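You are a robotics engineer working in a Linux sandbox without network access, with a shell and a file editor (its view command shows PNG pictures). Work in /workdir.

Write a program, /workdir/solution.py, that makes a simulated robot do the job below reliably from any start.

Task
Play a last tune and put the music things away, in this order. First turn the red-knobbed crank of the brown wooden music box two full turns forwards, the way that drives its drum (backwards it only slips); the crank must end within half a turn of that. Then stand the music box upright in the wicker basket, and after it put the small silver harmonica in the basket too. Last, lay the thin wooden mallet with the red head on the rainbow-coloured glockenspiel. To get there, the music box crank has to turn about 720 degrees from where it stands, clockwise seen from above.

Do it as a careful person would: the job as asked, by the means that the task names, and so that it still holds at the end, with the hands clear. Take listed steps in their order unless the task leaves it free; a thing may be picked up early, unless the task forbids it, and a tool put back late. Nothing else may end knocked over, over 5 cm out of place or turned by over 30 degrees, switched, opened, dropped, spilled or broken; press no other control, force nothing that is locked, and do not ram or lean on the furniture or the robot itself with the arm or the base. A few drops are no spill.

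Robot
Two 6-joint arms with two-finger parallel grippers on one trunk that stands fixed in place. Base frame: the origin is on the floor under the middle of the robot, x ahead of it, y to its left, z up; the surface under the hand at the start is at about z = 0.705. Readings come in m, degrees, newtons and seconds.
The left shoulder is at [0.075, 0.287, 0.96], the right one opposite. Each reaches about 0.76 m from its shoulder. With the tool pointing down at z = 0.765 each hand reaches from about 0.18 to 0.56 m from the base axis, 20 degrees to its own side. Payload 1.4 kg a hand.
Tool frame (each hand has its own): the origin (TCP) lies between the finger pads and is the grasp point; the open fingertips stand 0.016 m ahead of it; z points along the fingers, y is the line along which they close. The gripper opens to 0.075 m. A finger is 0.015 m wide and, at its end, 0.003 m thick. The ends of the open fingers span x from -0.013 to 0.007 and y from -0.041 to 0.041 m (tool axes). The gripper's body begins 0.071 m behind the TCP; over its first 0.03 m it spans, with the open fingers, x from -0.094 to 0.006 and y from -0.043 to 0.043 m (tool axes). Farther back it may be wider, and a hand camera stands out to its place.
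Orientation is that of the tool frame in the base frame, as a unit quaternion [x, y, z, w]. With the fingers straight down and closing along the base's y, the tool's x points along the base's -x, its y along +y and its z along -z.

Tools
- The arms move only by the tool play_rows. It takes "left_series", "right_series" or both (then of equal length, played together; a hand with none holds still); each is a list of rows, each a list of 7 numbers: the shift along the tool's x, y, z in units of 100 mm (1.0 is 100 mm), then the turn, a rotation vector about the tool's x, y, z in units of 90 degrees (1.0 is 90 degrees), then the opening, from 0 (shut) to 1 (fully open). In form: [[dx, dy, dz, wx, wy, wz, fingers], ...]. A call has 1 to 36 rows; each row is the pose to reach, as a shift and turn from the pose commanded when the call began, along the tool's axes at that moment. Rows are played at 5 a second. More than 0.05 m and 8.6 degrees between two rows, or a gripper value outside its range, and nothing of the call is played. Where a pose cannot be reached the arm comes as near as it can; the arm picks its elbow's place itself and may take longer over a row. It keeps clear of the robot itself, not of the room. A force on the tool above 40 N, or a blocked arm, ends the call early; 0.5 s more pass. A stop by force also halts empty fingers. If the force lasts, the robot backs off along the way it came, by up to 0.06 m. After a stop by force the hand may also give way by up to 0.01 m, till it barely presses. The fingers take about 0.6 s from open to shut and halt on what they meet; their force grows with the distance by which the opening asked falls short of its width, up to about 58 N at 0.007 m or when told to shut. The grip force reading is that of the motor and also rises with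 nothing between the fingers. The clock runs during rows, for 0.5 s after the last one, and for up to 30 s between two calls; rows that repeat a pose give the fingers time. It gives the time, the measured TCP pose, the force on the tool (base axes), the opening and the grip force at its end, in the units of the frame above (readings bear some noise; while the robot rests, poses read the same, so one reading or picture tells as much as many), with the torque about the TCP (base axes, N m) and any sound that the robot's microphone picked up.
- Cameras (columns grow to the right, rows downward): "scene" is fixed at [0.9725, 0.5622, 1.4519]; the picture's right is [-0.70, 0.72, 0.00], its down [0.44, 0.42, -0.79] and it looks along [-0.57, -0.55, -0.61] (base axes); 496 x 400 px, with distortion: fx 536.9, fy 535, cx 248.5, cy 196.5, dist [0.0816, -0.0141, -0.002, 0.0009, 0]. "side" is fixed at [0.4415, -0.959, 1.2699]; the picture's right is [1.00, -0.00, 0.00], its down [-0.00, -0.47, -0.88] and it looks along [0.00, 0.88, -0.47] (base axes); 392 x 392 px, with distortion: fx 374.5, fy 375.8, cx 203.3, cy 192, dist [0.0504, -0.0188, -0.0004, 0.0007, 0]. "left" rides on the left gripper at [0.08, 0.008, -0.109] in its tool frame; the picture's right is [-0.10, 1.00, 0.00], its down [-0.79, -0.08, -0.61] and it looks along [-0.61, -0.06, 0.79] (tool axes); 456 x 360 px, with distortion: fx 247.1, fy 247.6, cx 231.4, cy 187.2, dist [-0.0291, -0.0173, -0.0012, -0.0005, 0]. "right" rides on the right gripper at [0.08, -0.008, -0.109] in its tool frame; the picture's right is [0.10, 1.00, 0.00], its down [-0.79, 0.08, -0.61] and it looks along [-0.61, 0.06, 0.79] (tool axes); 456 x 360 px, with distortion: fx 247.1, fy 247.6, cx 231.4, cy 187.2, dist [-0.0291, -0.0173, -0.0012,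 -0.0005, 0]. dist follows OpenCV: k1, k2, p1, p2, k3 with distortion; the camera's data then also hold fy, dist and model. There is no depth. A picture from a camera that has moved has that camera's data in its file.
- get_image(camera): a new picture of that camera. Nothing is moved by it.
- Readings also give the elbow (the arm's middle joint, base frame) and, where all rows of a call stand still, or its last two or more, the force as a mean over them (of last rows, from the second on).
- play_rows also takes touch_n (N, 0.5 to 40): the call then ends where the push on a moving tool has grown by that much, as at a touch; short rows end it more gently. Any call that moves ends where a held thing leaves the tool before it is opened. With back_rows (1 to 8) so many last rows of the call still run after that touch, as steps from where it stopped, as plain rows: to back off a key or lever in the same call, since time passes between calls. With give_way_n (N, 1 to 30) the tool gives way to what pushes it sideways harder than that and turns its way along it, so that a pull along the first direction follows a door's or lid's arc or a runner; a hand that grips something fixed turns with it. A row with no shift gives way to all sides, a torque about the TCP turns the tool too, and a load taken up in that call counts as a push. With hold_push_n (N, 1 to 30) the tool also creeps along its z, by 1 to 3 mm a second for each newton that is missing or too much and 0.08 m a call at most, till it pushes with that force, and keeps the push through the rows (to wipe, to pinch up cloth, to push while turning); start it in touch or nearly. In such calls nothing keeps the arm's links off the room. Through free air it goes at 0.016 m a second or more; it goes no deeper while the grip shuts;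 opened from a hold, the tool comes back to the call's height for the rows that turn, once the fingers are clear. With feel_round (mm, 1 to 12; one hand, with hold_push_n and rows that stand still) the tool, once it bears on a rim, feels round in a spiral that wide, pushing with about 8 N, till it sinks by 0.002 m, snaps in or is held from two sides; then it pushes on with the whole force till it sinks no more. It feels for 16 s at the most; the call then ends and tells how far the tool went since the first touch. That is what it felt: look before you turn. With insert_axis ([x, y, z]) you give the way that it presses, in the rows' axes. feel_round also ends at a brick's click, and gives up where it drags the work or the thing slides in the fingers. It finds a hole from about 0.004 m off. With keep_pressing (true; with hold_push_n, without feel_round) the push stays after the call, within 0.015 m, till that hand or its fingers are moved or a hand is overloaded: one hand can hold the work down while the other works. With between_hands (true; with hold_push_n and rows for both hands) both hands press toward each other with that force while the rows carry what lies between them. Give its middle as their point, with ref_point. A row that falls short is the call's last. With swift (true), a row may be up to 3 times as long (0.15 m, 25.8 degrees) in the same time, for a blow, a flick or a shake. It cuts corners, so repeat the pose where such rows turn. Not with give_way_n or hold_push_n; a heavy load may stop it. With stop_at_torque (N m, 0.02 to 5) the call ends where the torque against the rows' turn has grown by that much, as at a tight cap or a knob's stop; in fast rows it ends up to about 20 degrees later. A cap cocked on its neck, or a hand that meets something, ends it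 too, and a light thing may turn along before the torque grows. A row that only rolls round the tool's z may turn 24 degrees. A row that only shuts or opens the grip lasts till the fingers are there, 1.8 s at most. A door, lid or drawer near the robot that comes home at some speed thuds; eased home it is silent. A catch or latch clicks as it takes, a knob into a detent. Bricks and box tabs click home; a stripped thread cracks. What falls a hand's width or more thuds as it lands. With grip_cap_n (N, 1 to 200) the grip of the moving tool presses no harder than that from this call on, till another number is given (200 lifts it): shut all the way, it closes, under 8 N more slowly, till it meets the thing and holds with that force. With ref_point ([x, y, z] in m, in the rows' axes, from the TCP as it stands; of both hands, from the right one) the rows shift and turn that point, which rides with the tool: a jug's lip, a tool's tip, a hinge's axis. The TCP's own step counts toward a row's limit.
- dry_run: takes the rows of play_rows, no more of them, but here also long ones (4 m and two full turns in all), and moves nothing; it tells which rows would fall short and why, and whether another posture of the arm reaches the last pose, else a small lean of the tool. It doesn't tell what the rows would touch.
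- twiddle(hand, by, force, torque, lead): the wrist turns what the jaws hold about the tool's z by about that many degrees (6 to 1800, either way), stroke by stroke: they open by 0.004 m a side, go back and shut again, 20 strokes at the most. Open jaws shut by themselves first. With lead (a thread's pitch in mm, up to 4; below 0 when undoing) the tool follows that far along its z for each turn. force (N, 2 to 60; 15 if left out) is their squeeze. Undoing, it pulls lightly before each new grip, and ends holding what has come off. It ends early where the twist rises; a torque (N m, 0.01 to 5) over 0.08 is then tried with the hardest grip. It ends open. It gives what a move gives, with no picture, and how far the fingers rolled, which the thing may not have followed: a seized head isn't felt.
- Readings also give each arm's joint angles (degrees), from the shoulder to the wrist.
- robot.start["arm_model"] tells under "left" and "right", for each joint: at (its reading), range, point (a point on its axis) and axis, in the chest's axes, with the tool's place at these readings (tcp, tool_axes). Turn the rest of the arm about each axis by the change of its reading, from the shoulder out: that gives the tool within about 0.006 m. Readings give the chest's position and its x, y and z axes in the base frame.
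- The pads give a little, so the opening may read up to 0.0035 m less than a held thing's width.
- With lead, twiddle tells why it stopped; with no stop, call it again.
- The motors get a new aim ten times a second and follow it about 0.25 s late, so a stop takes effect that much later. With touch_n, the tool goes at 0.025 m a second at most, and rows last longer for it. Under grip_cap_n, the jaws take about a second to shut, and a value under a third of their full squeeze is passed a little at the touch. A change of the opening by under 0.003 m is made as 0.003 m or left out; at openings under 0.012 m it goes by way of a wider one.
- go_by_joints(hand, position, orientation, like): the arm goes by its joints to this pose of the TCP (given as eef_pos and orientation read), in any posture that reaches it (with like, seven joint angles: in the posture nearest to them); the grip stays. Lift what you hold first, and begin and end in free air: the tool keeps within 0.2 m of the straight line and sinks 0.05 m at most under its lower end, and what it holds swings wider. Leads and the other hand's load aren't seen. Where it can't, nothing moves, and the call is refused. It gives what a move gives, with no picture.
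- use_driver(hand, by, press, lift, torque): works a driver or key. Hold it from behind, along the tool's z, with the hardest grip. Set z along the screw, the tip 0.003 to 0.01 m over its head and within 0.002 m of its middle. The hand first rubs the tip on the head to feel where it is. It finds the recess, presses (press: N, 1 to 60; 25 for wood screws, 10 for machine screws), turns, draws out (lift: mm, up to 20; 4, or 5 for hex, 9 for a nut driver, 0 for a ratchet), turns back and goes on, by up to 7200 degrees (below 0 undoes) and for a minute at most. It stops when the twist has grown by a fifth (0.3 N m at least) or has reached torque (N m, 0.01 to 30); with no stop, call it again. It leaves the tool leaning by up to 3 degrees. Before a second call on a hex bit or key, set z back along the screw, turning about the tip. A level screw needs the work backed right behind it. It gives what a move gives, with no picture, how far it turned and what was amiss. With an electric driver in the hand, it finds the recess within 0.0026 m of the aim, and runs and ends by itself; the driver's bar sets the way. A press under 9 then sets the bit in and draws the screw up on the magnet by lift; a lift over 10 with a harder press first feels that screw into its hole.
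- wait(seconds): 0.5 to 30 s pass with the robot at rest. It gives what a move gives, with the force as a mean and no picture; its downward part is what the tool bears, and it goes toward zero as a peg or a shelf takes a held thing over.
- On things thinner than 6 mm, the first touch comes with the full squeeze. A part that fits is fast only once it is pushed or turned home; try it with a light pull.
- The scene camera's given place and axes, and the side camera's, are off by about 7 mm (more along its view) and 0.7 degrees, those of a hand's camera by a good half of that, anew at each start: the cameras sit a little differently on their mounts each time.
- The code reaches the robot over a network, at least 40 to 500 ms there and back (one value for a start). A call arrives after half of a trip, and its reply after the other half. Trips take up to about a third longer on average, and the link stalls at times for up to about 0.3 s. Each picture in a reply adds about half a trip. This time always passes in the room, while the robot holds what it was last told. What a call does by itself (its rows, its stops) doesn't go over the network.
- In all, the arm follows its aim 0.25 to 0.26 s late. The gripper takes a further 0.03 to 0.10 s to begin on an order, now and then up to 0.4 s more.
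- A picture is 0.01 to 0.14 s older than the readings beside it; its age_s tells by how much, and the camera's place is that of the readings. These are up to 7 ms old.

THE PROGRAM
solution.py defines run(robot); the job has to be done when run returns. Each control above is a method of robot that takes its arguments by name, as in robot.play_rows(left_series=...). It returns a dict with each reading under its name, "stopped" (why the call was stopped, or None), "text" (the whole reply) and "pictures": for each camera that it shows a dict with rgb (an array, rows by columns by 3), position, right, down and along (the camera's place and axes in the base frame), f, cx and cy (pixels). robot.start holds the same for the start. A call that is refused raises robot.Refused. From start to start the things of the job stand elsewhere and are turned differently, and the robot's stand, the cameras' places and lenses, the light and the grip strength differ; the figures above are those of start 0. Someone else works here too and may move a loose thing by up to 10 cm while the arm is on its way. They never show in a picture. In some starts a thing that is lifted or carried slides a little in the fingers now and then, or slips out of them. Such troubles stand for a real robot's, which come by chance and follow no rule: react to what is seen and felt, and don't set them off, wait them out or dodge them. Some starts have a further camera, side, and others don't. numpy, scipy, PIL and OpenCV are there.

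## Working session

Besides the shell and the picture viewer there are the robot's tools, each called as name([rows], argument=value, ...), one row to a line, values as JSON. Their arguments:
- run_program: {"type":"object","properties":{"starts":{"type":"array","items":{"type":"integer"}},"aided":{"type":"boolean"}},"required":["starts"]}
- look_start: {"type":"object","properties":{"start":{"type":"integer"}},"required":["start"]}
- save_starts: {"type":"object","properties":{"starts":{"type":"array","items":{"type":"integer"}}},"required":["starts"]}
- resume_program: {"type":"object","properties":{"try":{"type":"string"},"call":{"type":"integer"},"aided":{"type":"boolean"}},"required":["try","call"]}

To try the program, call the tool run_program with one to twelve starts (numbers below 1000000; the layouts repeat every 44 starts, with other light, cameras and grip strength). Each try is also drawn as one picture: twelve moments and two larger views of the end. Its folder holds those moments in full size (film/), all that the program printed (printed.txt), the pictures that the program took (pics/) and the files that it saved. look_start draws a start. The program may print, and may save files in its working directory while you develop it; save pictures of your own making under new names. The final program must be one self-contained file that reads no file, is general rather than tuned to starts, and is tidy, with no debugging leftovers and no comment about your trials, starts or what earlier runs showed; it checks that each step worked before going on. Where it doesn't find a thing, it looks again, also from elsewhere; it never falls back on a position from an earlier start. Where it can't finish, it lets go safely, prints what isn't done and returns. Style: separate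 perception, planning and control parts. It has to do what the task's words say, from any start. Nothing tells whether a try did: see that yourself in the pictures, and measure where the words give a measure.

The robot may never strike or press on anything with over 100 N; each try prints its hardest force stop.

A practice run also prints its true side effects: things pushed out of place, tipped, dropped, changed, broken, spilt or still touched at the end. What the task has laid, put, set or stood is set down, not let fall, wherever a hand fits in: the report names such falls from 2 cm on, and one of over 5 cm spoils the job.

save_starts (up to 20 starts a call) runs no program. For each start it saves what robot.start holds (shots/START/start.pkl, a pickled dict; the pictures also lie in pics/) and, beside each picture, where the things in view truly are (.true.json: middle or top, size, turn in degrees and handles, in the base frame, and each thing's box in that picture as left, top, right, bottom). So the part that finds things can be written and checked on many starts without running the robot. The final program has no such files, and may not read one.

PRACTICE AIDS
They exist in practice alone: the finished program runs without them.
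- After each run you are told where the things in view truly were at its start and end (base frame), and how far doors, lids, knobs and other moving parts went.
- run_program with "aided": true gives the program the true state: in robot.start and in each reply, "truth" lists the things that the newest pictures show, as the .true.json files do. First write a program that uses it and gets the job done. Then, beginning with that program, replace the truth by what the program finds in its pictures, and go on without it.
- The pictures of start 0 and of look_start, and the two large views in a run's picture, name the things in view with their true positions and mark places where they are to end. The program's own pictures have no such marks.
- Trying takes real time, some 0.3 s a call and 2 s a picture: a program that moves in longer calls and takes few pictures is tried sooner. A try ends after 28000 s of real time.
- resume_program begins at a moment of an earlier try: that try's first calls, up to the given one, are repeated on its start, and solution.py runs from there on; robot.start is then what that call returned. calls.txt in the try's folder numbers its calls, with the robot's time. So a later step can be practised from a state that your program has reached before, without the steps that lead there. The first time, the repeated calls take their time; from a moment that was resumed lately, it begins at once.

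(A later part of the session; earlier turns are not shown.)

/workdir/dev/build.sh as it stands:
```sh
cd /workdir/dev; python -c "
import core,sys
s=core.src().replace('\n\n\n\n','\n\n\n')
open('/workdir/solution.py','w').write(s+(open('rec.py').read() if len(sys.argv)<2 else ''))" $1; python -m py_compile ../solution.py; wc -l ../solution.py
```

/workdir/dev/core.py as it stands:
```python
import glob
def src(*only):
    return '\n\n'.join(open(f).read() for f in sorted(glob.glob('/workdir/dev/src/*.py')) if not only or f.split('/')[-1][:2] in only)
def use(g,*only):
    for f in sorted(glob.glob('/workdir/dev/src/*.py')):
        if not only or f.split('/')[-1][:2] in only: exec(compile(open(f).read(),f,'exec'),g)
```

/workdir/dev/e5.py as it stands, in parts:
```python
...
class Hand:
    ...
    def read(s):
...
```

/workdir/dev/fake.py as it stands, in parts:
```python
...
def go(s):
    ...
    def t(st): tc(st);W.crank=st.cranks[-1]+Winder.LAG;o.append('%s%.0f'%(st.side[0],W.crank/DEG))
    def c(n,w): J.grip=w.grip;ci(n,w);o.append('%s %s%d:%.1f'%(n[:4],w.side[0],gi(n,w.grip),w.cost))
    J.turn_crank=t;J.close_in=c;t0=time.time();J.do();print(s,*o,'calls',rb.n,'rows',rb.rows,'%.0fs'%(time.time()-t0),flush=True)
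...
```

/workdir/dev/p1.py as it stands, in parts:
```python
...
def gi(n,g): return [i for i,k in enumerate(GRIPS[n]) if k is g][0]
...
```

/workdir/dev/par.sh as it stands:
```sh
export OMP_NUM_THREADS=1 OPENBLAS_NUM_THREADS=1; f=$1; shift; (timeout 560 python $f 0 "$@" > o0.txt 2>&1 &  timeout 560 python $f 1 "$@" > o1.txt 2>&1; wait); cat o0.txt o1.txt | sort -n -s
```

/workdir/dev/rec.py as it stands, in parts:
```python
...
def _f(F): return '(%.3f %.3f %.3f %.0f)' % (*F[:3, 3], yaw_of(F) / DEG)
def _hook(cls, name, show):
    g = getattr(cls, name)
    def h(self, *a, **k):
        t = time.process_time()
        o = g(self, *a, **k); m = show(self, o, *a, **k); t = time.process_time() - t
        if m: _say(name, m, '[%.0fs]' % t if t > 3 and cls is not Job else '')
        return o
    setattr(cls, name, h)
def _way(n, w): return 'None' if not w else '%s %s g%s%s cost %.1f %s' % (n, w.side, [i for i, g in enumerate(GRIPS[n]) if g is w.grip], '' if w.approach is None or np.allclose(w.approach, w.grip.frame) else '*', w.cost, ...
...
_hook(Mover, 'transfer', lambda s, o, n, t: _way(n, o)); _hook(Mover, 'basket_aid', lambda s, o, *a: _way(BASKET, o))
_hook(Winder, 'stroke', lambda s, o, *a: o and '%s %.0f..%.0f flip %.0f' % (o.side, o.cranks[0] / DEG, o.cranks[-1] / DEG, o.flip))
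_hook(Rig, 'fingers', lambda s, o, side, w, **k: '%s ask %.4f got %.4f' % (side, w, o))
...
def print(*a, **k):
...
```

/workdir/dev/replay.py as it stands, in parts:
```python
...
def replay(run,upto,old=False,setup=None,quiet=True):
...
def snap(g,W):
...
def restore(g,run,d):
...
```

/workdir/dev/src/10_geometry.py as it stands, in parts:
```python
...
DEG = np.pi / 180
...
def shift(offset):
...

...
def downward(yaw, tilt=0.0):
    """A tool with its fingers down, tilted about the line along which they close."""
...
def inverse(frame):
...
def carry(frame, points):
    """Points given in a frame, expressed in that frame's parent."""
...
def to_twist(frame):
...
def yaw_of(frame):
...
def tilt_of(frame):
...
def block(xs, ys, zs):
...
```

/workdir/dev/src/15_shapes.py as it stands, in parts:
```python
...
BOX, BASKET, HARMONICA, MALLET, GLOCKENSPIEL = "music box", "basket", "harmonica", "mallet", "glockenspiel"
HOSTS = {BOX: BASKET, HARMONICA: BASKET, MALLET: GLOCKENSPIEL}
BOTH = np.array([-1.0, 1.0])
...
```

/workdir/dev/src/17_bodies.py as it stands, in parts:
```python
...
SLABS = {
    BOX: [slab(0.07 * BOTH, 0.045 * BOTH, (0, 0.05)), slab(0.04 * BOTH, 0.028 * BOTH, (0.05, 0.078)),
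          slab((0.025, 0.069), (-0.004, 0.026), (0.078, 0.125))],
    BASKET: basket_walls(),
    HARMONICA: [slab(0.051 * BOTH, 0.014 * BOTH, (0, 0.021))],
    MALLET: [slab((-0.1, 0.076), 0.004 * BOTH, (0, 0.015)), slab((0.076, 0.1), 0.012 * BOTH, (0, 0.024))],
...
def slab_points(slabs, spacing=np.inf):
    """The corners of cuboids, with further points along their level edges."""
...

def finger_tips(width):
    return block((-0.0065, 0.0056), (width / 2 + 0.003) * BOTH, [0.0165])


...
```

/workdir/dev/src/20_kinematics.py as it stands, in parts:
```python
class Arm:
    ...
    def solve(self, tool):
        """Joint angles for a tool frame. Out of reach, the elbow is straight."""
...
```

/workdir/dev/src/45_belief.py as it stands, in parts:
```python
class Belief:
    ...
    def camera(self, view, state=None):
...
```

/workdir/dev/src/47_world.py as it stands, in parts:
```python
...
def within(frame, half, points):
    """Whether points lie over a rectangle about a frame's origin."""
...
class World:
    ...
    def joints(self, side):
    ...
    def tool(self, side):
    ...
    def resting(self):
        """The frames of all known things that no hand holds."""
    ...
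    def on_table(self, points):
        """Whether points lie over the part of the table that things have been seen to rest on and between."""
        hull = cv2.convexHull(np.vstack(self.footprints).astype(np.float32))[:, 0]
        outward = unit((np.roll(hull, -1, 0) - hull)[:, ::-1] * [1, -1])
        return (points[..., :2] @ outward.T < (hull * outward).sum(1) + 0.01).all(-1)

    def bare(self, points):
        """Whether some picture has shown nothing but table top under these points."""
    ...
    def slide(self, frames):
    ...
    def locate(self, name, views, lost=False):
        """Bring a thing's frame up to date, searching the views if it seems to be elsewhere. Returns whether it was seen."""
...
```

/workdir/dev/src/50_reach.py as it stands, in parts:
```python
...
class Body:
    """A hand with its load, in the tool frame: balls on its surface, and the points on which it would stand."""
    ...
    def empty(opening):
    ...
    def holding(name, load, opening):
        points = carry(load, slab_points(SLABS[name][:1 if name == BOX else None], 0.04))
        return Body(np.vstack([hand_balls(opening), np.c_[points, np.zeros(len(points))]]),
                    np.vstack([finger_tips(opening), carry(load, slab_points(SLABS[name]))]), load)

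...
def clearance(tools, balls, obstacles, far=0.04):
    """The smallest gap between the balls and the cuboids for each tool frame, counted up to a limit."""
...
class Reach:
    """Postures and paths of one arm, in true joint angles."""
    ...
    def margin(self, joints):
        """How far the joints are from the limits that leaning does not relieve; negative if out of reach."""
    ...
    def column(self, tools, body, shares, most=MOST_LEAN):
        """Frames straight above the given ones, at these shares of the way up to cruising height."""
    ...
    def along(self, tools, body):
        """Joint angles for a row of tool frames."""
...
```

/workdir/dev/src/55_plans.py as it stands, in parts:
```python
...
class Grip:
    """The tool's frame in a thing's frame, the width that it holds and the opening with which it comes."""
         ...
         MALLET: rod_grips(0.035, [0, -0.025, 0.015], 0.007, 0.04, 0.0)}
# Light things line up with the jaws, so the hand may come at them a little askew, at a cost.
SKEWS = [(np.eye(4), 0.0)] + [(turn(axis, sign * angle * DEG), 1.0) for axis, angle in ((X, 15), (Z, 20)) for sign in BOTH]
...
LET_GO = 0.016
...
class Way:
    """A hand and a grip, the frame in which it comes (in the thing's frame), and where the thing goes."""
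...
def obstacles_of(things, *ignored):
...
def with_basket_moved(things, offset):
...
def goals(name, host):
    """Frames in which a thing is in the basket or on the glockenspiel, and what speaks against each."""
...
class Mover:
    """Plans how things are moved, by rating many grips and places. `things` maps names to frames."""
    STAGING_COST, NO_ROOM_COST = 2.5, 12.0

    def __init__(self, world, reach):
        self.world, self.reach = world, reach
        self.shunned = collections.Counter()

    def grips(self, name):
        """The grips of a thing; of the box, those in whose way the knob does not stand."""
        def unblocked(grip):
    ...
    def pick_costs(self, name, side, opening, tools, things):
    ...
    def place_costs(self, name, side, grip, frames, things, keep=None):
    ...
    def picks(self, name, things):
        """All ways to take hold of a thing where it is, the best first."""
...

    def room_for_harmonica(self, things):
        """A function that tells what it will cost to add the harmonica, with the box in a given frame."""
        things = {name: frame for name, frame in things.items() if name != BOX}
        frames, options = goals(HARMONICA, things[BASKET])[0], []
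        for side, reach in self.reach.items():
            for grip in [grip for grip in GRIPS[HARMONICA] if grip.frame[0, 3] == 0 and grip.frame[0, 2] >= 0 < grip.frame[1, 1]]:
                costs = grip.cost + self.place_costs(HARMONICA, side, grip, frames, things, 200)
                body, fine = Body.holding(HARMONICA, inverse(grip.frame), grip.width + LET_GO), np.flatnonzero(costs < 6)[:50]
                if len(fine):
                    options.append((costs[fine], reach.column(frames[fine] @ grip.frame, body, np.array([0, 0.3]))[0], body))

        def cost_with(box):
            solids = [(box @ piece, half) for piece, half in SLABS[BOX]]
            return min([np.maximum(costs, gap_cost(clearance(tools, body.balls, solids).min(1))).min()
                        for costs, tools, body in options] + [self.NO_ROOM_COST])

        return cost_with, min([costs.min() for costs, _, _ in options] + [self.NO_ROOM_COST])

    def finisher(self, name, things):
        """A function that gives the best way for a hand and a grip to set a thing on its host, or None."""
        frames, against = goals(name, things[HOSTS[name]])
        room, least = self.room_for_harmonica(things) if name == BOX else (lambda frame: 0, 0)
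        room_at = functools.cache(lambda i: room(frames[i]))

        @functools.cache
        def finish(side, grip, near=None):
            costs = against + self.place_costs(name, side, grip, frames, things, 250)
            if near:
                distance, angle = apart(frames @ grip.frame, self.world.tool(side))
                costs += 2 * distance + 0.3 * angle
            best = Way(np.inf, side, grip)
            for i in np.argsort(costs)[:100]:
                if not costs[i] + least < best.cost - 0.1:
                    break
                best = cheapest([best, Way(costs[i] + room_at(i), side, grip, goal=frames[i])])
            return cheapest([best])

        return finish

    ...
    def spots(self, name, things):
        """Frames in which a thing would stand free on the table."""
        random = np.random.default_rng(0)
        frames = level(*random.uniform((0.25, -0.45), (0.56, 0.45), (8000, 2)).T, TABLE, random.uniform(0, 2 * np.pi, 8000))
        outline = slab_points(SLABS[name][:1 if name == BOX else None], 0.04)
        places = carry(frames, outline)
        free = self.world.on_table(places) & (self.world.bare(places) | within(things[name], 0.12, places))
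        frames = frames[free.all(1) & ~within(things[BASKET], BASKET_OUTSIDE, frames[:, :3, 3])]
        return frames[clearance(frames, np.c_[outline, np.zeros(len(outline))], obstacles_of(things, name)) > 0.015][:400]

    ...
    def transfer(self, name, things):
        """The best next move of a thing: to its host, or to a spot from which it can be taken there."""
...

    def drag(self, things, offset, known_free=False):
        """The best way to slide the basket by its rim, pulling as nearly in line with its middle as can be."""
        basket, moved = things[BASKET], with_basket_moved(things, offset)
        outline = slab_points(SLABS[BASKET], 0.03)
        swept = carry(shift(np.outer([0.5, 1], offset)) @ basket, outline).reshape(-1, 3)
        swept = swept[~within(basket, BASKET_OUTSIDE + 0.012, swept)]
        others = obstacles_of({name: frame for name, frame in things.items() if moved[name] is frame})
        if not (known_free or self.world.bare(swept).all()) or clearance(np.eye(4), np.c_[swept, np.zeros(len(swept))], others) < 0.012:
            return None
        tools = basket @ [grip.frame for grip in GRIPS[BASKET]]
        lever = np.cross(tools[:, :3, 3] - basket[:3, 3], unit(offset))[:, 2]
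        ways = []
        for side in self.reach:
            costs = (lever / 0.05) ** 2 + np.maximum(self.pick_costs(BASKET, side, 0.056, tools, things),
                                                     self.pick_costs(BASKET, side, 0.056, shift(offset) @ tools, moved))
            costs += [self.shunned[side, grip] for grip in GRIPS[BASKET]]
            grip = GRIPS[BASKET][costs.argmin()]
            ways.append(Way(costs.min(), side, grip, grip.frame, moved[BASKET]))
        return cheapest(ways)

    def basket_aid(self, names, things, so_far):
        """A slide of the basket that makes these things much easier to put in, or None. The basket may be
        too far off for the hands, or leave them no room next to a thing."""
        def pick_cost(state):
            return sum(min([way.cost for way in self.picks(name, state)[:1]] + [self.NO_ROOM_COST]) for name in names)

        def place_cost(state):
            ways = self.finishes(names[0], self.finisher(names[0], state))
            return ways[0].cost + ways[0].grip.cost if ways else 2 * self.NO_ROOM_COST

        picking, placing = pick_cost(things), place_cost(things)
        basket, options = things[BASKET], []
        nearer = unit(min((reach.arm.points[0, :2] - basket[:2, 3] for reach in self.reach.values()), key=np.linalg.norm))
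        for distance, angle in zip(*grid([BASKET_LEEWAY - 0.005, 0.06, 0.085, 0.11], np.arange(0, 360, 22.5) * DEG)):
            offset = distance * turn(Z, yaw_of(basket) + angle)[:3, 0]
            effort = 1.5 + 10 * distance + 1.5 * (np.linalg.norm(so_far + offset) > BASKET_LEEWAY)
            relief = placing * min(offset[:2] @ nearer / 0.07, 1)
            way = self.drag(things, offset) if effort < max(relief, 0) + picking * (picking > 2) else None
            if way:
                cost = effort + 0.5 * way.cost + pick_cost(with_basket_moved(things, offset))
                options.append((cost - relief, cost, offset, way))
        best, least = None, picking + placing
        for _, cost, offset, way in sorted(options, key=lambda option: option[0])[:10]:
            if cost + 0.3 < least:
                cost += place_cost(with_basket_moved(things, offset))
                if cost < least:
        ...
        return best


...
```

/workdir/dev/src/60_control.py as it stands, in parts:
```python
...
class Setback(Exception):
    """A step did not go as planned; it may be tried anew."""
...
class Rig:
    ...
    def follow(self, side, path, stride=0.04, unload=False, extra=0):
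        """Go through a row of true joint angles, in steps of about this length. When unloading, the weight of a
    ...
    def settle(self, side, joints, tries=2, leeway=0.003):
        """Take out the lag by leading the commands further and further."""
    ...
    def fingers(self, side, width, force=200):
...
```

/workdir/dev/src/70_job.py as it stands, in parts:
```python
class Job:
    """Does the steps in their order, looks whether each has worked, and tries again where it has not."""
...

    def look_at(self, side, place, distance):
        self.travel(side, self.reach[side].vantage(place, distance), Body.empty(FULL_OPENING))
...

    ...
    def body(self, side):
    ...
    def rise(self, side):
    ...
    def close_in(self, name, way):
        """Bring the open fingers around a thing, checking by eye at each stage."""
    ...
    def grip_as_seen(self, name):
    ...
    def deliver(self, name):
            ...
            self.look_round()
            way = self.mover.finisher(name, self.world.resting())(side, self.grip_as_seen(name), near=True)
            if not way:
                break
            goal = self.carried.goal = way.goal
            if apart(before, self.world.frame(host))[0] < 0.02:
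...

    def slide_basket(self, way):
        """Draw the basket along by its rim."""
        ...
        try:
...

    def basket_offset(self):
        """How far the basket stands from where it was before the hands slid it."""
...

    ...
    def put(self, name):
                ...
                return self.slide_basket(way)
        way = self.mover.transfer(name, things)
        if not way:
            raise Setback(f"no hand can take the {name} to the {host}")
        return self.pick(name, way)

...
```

View /workdir/v/a.png

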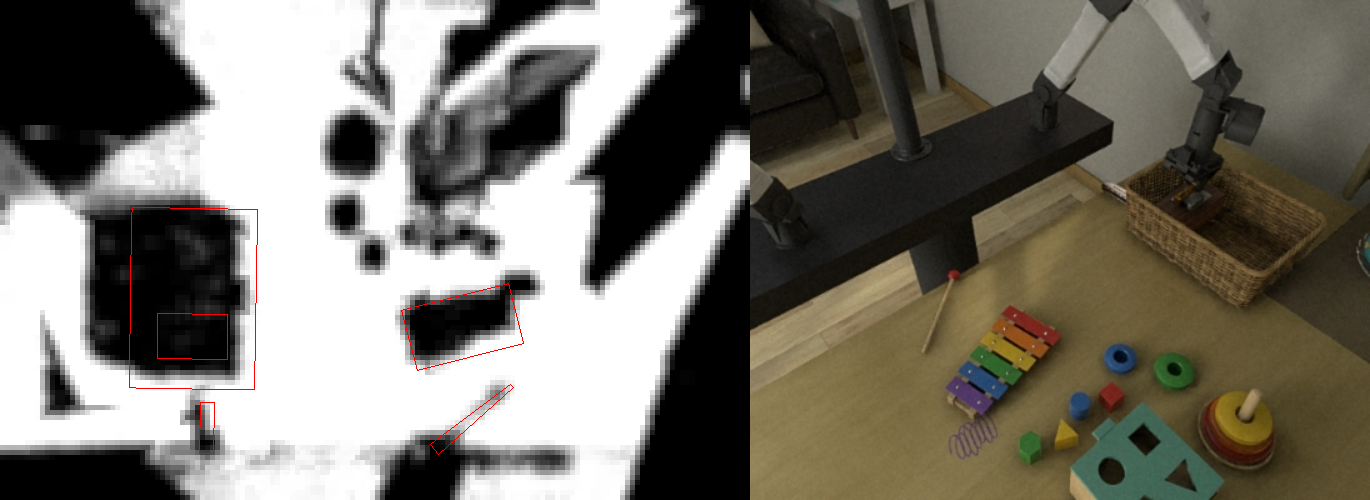

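```bash
cd /workdir/dev; cat > ed.py <<'E'
def sub(f,a,b,n=1):
    f='/workdir/dev/'+f;s=open(f).read();assert s.count(a)>=1,(f,a);open(f,'w').write(s.replace(a,b) if n==0 else s.replace(a,b,n))
def between(f,a,b,new):
    f='/workdir/dev/'+f;s=open(f).read();i=s.index(a);j=s.index(b,i);open(f,'w').write(s[:i]+new+s[j:])
E
python - <<'E'
from ed import *
P='src/55_plans.py';J='src/70_job.py'
sub(P,'''# Light things line up''','''# The harmonica can also be pushed sideways, with the front edges of the open fingers.
PUSHES = [Grip(downward(yaw) @ shift([-0.0195, 0, -0.0225]), 0.05, 0.05) for yaw in np.pi / 2 * BOTH]
# Light things line up''')
sub(P,"STAGING_COST, NO_ROOM_COST = 2.5, 12.0","STAGING_COST, PUSH_COST, NO_ROOM_COST = 2.5, 2.5, 12.0")
sub(P,'''    def room_for_harmonica(''','''    def least_pick_cost(self, name, things):
        return min([way.cost for way in self.picks(name, things)[:1]] + [self.NO_ROOM_COST])

    def room_for_harmonica(''')
sub(P,'''    def drag(self, things''','''    def push(self, name, things):
        """A push that brings a hemmed-in harmonica to where it is much easier to take, or None."""
        best, least = None, self.least_pick_cost(name, things) if name == HARMONICA else 0
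        outline = slab_points(SLABS[name], 0.02)
        for side, grip in itertools.product(self.reach, PUSHES) if least > self.PUSH_COST else ():
            approach = grip.frame @ shift(-0.014 * X)
            frames = things[name] @ shift(np.outer(np.arange(9) * 0.03, grip.frame[:3, 0]))
            tools = np.vstack([things[name] @ approach[None], frames[1:] @ grip.frame])
            core = carry(frames, 0.7 * outline)
            free = ((self.world.on_table(core) & (self.world.bare(core) | within(things[name], (0.06, 0.04), core))).all(1)
                    & (clearance(frames, as_balls(outline), obstacles_of(things, name)) > 0.005))
            costs = np.maximum.accumulate(np.where(free, self.pick_costs(name, side, grip.opening, tools, things), np.inf))
            for frame, cost in zip(frames[1:], costs[1:] / 2 + self.PUSH_COST + self.shunned[side, grip]):
                if cost < least:
                    cost += self.least_pick_cost(name, {**things, name: frame})
                    if cost < least - 0.2:
                        best, least = Way(cost, side, grip, approach, frame), cost
        return best

    def drag(self, things''')
sub(P,'''        if not (known_free or self.world.bare(swept).all()) or clearance(np.eye(4), np.c_[swept, np.zeros(len(swept))], others) < 0.012:
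            return None
''','''        borne = self.world.on_table(carry(moved[BASKET], block(0.06 * BOTH, 0.06 * BOTH, [0]))).all()
        if not (known_free or borne and self.world.bare(swept).all()) or clearance(np.eye(4), as_balls(swept), others) < 0.012:
            return None
''')
sub(P,"np.c_[outline, np.zeros(len(outline))]","as_balls(outline)")
sub('src/50_reach.py',"np.c_[points, np.zeros(len(points))]","as_balls(points)")
sub('src/17_bodies.py','''def finger_tips(''','''def as_balls(points):
    return np.c_[points, np.zeros(len(points))]


def finger_tips(''')
sub(P,'''        def pick_cost(state):
            return sum(min([way.cost for way in self.picks(name, state)[:1]] + [self.NO_ROOM_COST]) for name in names)
''','''        pushes = {name: self.push(name, things) for name in names}

        def pick_cost(state):
            return sum(min(self.least_pick_cost(name, state), push.cost if push else np.inf) for name, push in pushes.items())
''')
between(J,'    def slide_basket','    def basket_offset','''    def slide_along(self, side, tool, offset, opening):
        """Move the hand from a tool frame by an offset, against the friction of what it takes along."""
        path = self.reach[side].along(shift(np.outer(np.linspace(0, 1, 9)[1:], offset)) @ tool, Body.empty(opening))
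        self.rig.follow(side, path, 0.006)
        self.rig.settle(side, path[-1], 5, 0.006)

    def push(self, name, way):
        """Push a thing along the table with the open fingers, and back away from it."""
        offset, side = (way.goal - self.world.frame(name))[:3, 3], way.side
        self.close_in(name, way)
        goal = shift(offset) @ self.world.frame(name)
        try:
            self.slide_along(side, self.world.frame(name) @ way.grip.frame, offset, way.grip.opening)
        finally:
            self.world.slide({name: self.world.laid(name, self.world.tool(side) @ inverse(way.grip.frame))})
        self.rig.follow(side, [self.reach[side].along(goal @ way.approach, self.body(side))], self.SLOW)
        self.rise(side)

    def slide_basket(self, way):
        """Draw the basket along by its rim."""
        offset, side = (way.goal - self.world.frame(BASKET))[:3, 3], way.side
        self.close_in(BASKET, way)
        if self.rig.fingers(side, 0, force=12) < 0.004:
            raise Setback("the fingers missed the basket's rim")
        self.slid_from.append(self.world.frame(BASKET))
        start = self.world.tool(side)
        try:
            self.slide_along(side, self.world.frame(BASKET) @ way.approach, offset, way.grip.width)
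            self.rig.follow(side, [self.world.joints(side)], self.SLOW)
        finally:
            slid = (self.world.tool(side) - start)[:3, 3] * [1, 1, 0]
            self.world.slide(with_basket_moved(self.world.resting(), slid))
        self.rig.fingers(side, way.grip.opening)
        self.rise(side)

''')
sub('src/47_world.py','_laid','laid',0)
sub(J,'''        way = self.mover.transfer(name, things)
        if not way:
            raise Setback(f"no hand''','''        way = self.mover.push(name, things)
        if way:
            return self.push(name, way)
        way = self.mover.transfer(name, things)
        if not way:
            self.look_closer(name, host)
            raise Setback(f"no hand''')
sub(J,'''    def look_at(self''','''    def look_closer(self, *names):
        """Look at things and the table around them with the nearer hand's camera."""
        for name in names:
            place = self.world.frame(name)[:3, 3]
            self.world.locate(name, self.look_at("left" if place[1] > 0 else "right", place, 0.3))

    def look_at(self''')
sub('rec.py',"_hook(Winder,","_hook(Mover, 'push', lambda s, o, n, t: o and _way(n, o))\n_hook(Winder,")
sub('fake.py',"gi(n,w.grip)","(gi(n,w.grip) if w.grip not in PUSHES else -1)")
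E
bash par.sh fake.py 15 0 12 1 40 43 39 2; cat > d2.py <<'E'
from replay import *
run,n=sys.argv[1],int(sys.argv[2])
g,J=replay(run,n,True);d=snap(g,J.world)
g2={'REPLAY':1};exec(core.src()+open('rec.py').read(),g2);g2['_say']=print;globals().update({k:v for k,v in g2.items() if k[:2]!='__' and k not in('run','print')})
W=restore(g2,run,d);R={h:Reach(W,h) for h in W.arms};M=Mover(W,R);th=W.resting()
w=M.push(HARMONICA,th)
if w: M.transfer(HARMONICA,{**th,HARMONICA:w.goal})
M.basket_aid([HARMONICA],th,np.zeros(3))
E
python d2.py 019_start147 62
```

```text
0 r-126 r-293 r-484 r-657 r-720 bask l45:0.0 musi l0:1.9 harm l22:5.0 mall r1:0.0 calls 73 rows 774 19s
1 musi r3:35.5 l-173 l-347 l-532 l-708 bask l53:0.7 musi l3:6.8 harm l2:3.4 bask l53:0.7 mall r0:0.5 calls 96 rows 1012 14s
2 l-203 l-376 l-567 l-720 musi l0:2.4 harm l26:5.2 mall r1:0.1 calls 58 rows 680 19s
12 r-155 r-323 r-514 r-687 r-720 musi l4:5.1 bask l42:0.1 harm l18:2.2 bask l42:0.1 mall r4:0.1 calls 83 rows 878 23s
15 r-114 r-299 r-472 r-657 r-720 musi l4:0.9 harm l-1:3.4 harm l11:2.0 mall r13:0.3 calls 67 rows 774 10s
39 l-126 l-299 l-490 l-657 l-720 musi l0:2.1 harm l15:2.5 mall r1:0.0 calls 62 rows 674 4s
40 r-167 r-341 r-532 r-702 r-720 bask l0:0.5 musi r2:7.4 musi l3:4.3 harm l1:5.8 bask l0:0.6 mall r1:0.2 calls 98 rows 1050 17s
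43 r-167 r-335 r-526 r-697 r-720 bask l1:0.0 musi r2:5.8 musi l4:2.9 harm l21:3.1 bask l70:1.9 mall r0:0.1 calls 98 rows 1003 19sTraceback (most recent call last):
  File "/workdir/dev/d2.py", line 3, in <module>
    g,J=replay(run,n,True);d=snap(g,J.world)
        ~~~~~~^^^^^^^^^^^^
  File "/workdir/dev/replay.py", line 25, in replay
    exec(src+open('/workdir/dev/rec.py').read(),g)
    ~~~~^^^^^^^^^^^^^^^^^^^^^^^^^^^^^^^^^^^^^^^^^^
  File "<string>", line 1936, in <module>
  File "<string>", line 1919, in _hook
AttributeError: type object 'Mover' has no attribute 'push'
```

```bash
cd /workdir/dev; sed -i 's/^def _hook(cls, name, show):/def _hook(cls, name, show):\n    if not hasattr(cls, name): return/' rec.py; python d2.py 019_start147 62; bash par.sh fake.py | sed -E 's/ [lr]-[0-9]+//g; s/calls.*rows [0-9]+//' | awk '{f=0; for(i=1;i<=NF;i++){ if (split($i,a,":")==2 && a[2]+0>3.5) f=1}; if (f || /Trying|Not done|Error/) print}'
```

```text
basket_aid None 
0 bask l45:0.0 musi l0:1.9 harm l22:5.0 mall r1:0.0  18s
Not done: putting the harmonica in the basket (it did not work out).
Not done: laying the mallet on the glockenspiel (it has to wait for putting the harmonica in the basket).
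1 musi r3:35.5 bask l53:0.7 musi l3:6.8 harm l2:3.4 bask l53:0.7 mall r0:0.5  15s
2 musi l0:2.4 harm l26:5.2 mall r1:0.1  21s
3 musi l4:5.0 harm l1:1.1 mall r0:0.0  6s
4 musi l0:3.8 harm l4:2.7 mall r0:0.0  16s
7 musi r4:4.9 musi l0:2.0 harm l31:4.0 mall r21:0.8  11s
8 bask l54:0.0 musi r0:3.9 musi l0:1.3 harm l0:0.4 bask l54:0.0 mall r1:0.1  18s
9 bask l58:0.4 musi r4:6.5 musi l4:3.6 harm l12:1.5 bask l54:1.8 mall r0:0.0  18s
10 bask l26:0.0 musi r3:5.5 musi l4:1.1 harm l0:0.6 bask l26:0.0 mall r1:0.3  19s
12 musi l4:5.1 bask l42:0.1 harm l18:2.2 bask l42:0.1 mall r4:0.1  25s
14 musi l4:6.5 harm l28:4.2 mall r0:0.0  16s
16 musi r4:5.5 musi l4:2.6 harm l17:2.8 mall r0:0.0  8s
20 musi r0:3.7 musi l4:1.1 harm l9:0.4 mall r6:0.4  7s
21 bask l26:0.0 musi r1:4.1 musi l4:1.5 harm l5:1.3 bask l26:0.0 mall r0:0.0  19s
22 musi l4:5.0 harm l0:0.4 mall r0:0.0  5s
23 musi r3:6.9 musi l0:2.7 harm l20:1.9 mall r0:0.4  9s
24 bask l1:0.0 musi r2:8.2 musi l3:4.7 harm l3:2.9 bask l1:0.1 mall r1:0.3  17s
26 musi l0:5.9 harm l30:2.1 mall r21:2.6  5s
27 musi r4:8.3 musi l3:5.4 harm l2:4.3 harm l34:3.4 harm l34:3.4 harm l34:3.4 harm l34:3.4 harm l34:3.4 harm l34:3.4  39s
30 musi l3:6.4 harm r11:4.7 harm l12:1.9 mall r1:0.0  8s
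31 musi l4:5.4 harm l21:3.5 mall r0:0.0  16s
33 musi l4:4.3 harm l4:3.9 mall r0:0.0  7s
34 musi l4:4.4 harm l12:2.2 mall r0:0.1  13s
36 musi r4:4.8 musi l4:1.9 harm l4:0.9 mall r1:0.0  8s
40 bask l0:0.5 musi r2:7.4 musi l3:4.3 harm l1:5.8 bask l0:0.6 mall r1:0.2  21s
41 musi r0:6.7 musi l4:4.2 harm l28:3.6 mall r0:0.0  14s
42 musi l0:5.0 harm l4:4.4 mall r22:0.5  18s
43 bask l1:0.0 musi r2:5.8 musi l4:2.9 harm l21:3.1 bask l70:1.9 mall r0:0.1  24s
```

```bash
cd /workdir/dev; cat >> d2.py <<'E'
name=HARMONICA;outline=slab_points(SLABS[name],0.02);np.set_printoptions(precision=2,suppress=True,linewidth=200)
for side,grip in itertools.product(['left'],PUSHES):
    approach = grip.frame @ shift(-0.014 * X)
    frames = th[name] @ shift(np.outer(np.arange(9) * 0.03, grip.frame[:3, 0]))
    tools = np.vstack([th[name] @ approach[None], frames[1:] @ grip.frame]);core=carry(frames,.7*outline)
    print(frames[-1,:2,3],W.on_table(core).mean(1),(W.bare(core)| within(th[name], (0.06, 0.04), core)).mean(1),M.pick_costs(name, side, grip.opening, tools, th),[round(M.least_pick_cost(name,{**th,name:f}),1) for f in frames],sep='\n')
E
python d2.py 019_start147 62; cat > d3.py <<'E'
import sys
sys.argv=['',0,'-1'];src=open('fake.py').read().rsplit('for s in',1)[0];exec(src)
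def hook(cls,n,f):
    g=getattr(cls,n)
    def h(s,*a,**k): o=g(s,*a,**k);f(s,o,*a,**k);return o
    setattr(cls,n,h)
F=lambda T:'(%.3f %.3f %.3f %.0f)'%(*T[:3,3],yaw_of(T)/DEG)
hook(Mover,'transfer',lambda s,o,n,t:print(n,F(t[n]),'->',o and (o.side,gi(n,o.grip),round(o.cost,1),F(o.goal)),'box',F(t[BOX]),'bask',F(t[BASKET])))
hook(Job,'set_aside',lambda s,o,n,spot=None:print(' aside',spot is None))
go(27)
E
python d3.py | head -12
```

```text
basket_aid None [3s]
[0.24 0.14]
[0.   0.12 0.19 0.25 0.31 0.38 0.44 0.56 0.56]
[1. 1. 1. 1. 1. 1. 1. 1. 1.]
[2.03 2.18 2.29 2.39 2.6  3.04 3.48 3.94  inf]
[12.0, 12.0, 12.0, np.float64(5.3), np.float64(3.6), np.float64(2.0), np.float64(0.7), np.float64(0.7), np.float64(0.7)]
[0.24 0.62]
[0. 0. 0. 0. 0. 0. 0. 0. 0.]
[1.   1.   1.   1.   1.   1.   1.   1.   0.94]
[2.81 2.41  inf  inf  inf  inf  inf  inf  inf]
[12.0, 12.0, np.float64(3.5), np.float64(1.5), np.float64(0.4), np.float64(0.3), np.float64(0.3), np.float64(0.1), np.float64(0.0)]
music box (0.484 -0.237 0.705 136) -> ('right', 4, np.float64(8.3), '(0.413 -0.171 0.705 -74)') box (0.484 -0.237 0.705 136) bask (0.649 0.097 0.705 24)
 aside False
music box (0.408 -0.171 0.705 -74) -> ('left', 3, np.float64(5.4), '(0.684 0.130 0.713 24)') box (0.408 -0.171 0.705 -74) bask (0.649 0.097 0.705 24)
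harmonica (0.357 0.095 0.705 -62) -> ('left', 2, np.float64(4.3), '(0.566 0.025 0.713 84)') box (0.684 0.128 0.713 24) bask (0.649 0.097 0.705 24)
 aside True
harmonica (0.342 0.067 0.705 -74) -> ('left', 34, np.float64(3.4), '(0.573 0.046 0.713 84)') box (0.684 0.128 0.713 24) bask (0.649 0.097 0.705 24)
 aside True
harmonica (0.342 0.067 0.705 -74) -> ('left', 34, np.float64(3.4), '(0.573 0.046 0.713 84)') box (0.684 0.128 0.713 24) bask (0.649 0.097 0.705 24)
 aside True
harmonica (0.342 0.067 0.705 -74) -> ('left', 34, np.float64(3.4), '(0.573 0.046 0.713 84)') box (0.684 0.128 0.713 24) bask (0.649 0.097 0.705 24)
 aside True
harmonica (0.342 0.067 0.705 -74) -> ('left', 34, np.float64(3.4), '(0.573 0.046 0.713 84)') box (0.684 0.128 0.713 24) bask (0.649 0.097 0.705 24)
```

```bash
cd /workdir/dev; cat > d4.py <<'E'
exec(open('d3.py').read().replace('go(27)',''))
np.set_printoptions(precision=3,suppress=True,linewidth=200)
cnt=[0]
def pre(J,name):
    if name!=HARMONICA: return
    W=J.world;g=J.grip_as_seen(name);n=J.carried.grip;th=W.resting();t=to_twist(inverse(n.frame)@g.frame);print('grip diff',t[:3],t[3:]/DEG,'nominal',to_twist(n.frame)[:3],tilt_of(n.frame)/DEG)
    fr=goals(name,th[BASKET])[0]
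    for gg in (n,g):
        c=J.mover.place_costs(name,'left',gg,fr,th);print(np.isfinite(c).sum(),np.sort(c)[:5])
        body=Body.holding(name,inverse(gg.frame),gg.width+LET_GO);R=J.reach['left'];fs,le=R.column(J.carried.goal@gg.frame,body,np.array([0,.25,.5,.75,1]));print(' lean',le/DEG,'margin',R.margin(R.arm.solve(fs))/DEG,R.arm.solve(fs[0])/DEG,'gap',clearance(fs,body.balls,obstacles_of(th,name)))
    cnt[0]+=1
    if cnt[0]>1: sys.exit()
d0=Job.deliver
def dl(J,n): pre(J,n);return d0(J,n)
Job.deliver=dl
go(27)
E
python d4.py | tail -14
```

```text
music box (0.408 -0.171 0.705 -74) -> ('left', 3, np.float64(5.4), '(0.684 0.130 0.713 24)') box (0.408 -0.171 0.705 -74) bask (0.649 0.097 0.705 24)
harmonica (0.357 0.095 0.705 -62) -> ('left', 2, np.float64(4.3), '(0.566 0.025 0.713 84)') box (0.684 0.128 0.713 24) bask (0.649 0.097 0.705 24)
grip diff [0.005 0.    0.012] [ 0.     1.417 -0.   ] nominal [0.   0.   0.02] 168.00000000000006
2 [ 3.624 10.29     inf    inf    inf]
 lean [ 5.625  5.625  6.562  8.438 11.25 ] margin [12.803 12.803 12.821 12.851 12.88 ] [ 20.8    77.821  38.784  54.697  77.644 105.197] gap [0.009 0.014 0.018 0.021 0.04 ]
0 [inf inf inf inf inf]
 lean [ 5.625  5.625  6.562  8.438 11.25 ] margin [12.38  12.38  12.395 12.418 12.436] [ 21.128  80.035  37.421  53.387  76.307 105.62 ] gap [0.    0.014 0.018 0.022 0.04 ]
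 aside True
harmonica (0.342 0.067 0.705 -74) -> ('left', 34, np.float64(3.4), '(0.573 0.046 0.713 84)') box (0.684 0.128 0.713 24) bask (0.649 0.097 0.705 24)
grip diff [0.006 0.    0.011] [0.   1.25 0.  ] nominal [-0.036  0.     0.02 ] 168.00000000000006
23 [2.514 3.116 4.076 7.088 7.535]
 lean [ 7.5    7.5    8.438 10.312 13.125] margin [11.433 11.433 11.442 11.455 11.463] [ 22.134  78.037  38.165  52.932  77.776 106.567] gap [0.01  0.014 0.023 0.031 0.04 ]
0 [inf inf inf inf inf]
 lean [ 7.5    7.5    8.438 10.312 13.125] margin [10.832 10.832 10.838 10.846 10.848] [ 22.646  80.812  35.876  51.962  76.644 107.168] gap [-0.001  0.01   0.017  0.027  0.04 ]
```

```bash
cd /workdir/dev; python - <<'E'
from ed import *
P='src/55_plans.py';J='src/70_job.py';W='src/47_world.py'
sub(W,'''        hull = cv2.convexHull(np.vstack(self.footprints).astype(np.float32))[:, 0]
''','''        places = self.footprints + [frame[:2, 3] for frame in self.resting().values()]
        hull = cv2.convexHull(np.vstack(places).astype(np.float32))[:, 0]
''')
sub(P,'''PUSHES = [Grip(downward(yaw) @ shift([-0.0195, 0, -0.0225]), 0.05, 0.05) for yaw in np.pi / 2 * BOTH]''',
'''PUSHES = [Grip(downward(yaw) @ shift([-0.0195, aside, -0.0225]), 0.05, 0.05, abs(aside) / 0.04)
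          for yaw in np.pi / 2 * BOTH for aside in (0, -0.012, 0.012)]''')
sub(P,'''            core = carry(frames, 0.7 * outline)
            free = ((self.world.on_table(core) & (self.world.bare(core) | within(things[name], (0.06, 0.04), core))).all(1)
                    & (clearance(frames, as_balls(outline), obstacles_of(things, name)) > 0.005))
''','''            core = carry(frames, 0.7 * outline)
            free = (self.world.bare(core) | within(things[name], (0.06, 0.04), core)).all(1)
            free &= self.world.on_table(frames[:, :3, 3]) & (clearance(frames, as_balls(outline), obstacles_of(things, name)) > 0.005)
''')
sub(P,"costs[1:] / 2 + self.PUSH_COST + self.shunned[side, grip]","costs[1:] / 2 + grip.cost + self.PUSH_COST + self.shunned[side, grip]")
sub(P,'''    def finisher(self, name, things):
        """A function that gives the best way for a hand and a grip to set a thing on its host, or None."""
        frames, against = goals(name, things[HOSTS[name]])
''','''    def finisher(self, name, things, gap=0.0):
        """A function that gives the best way for a hand and a grip to set a thing on its host, or None.
        The thing may be let go at a small gap above it."""
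        frames, against = goals(name, shift(gap * Z) @ things[HOSTS[name]])
''')
sub(J,'''            way = self.mover.finisher(name, self.world.resting())(side, self.grip_as_seen(name), near=True)
            if not way:
                break
''','''            finishers = (self.mover.finisher(name, self.world.resting(), gap) for gap in (0, 0.012))
            way = next(filter(None, (finish(side, self.grip_as_seen(name), near=True) for finish in finishers)), None)
            if not way:
                self.mover.shunned[side, self.carried.grip] += 2
                self.mover.shunned[name] += 2
                break
''')
sub(P,'''        picking, placing = pick_cost(things), place_cost(things)
''','''        picking, placing = pick_cost(things), place_cost(things) + self.shunned[names[0]]
''')
sub(P,"        self.shunned = collections.Counter()\n","        self.shunned = collections.Counter()  # extra costs for grips, and for deliveries, that have not worked\n")
E
python d2.py 019_start147 62 | head -3;  bash par.sh fake.py 27 15
```

```text
push harmonica left g[]* cost 4.1 (0.238 0.202 0.705 179) 
transfer harmonica left g[23] cost 3.5 (0.458 0.132 0.705 45) 
push harmonica left g[]* cost 4.1 (0.238 0.202 0.705 179) 
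15 r-114 r-299 r-472 r-657 r-720 musi l4:0.9 harm l-1:3.4 harm l11:2.0 mall r13:0.3 calls 67 rows 774 13s
27 r-42 r-228 r-395 r-586 r-720 musi r4:8.3 musi l3:5.4 harm l2:4.3 mall r0:0.0 calls 75 rows 846 23s
```

```bash
cd /workdir/dev; bash build.sh; echo "_NOSIDE = 1" >> ../solution.py
```

```text
2015 ../solution.py
```

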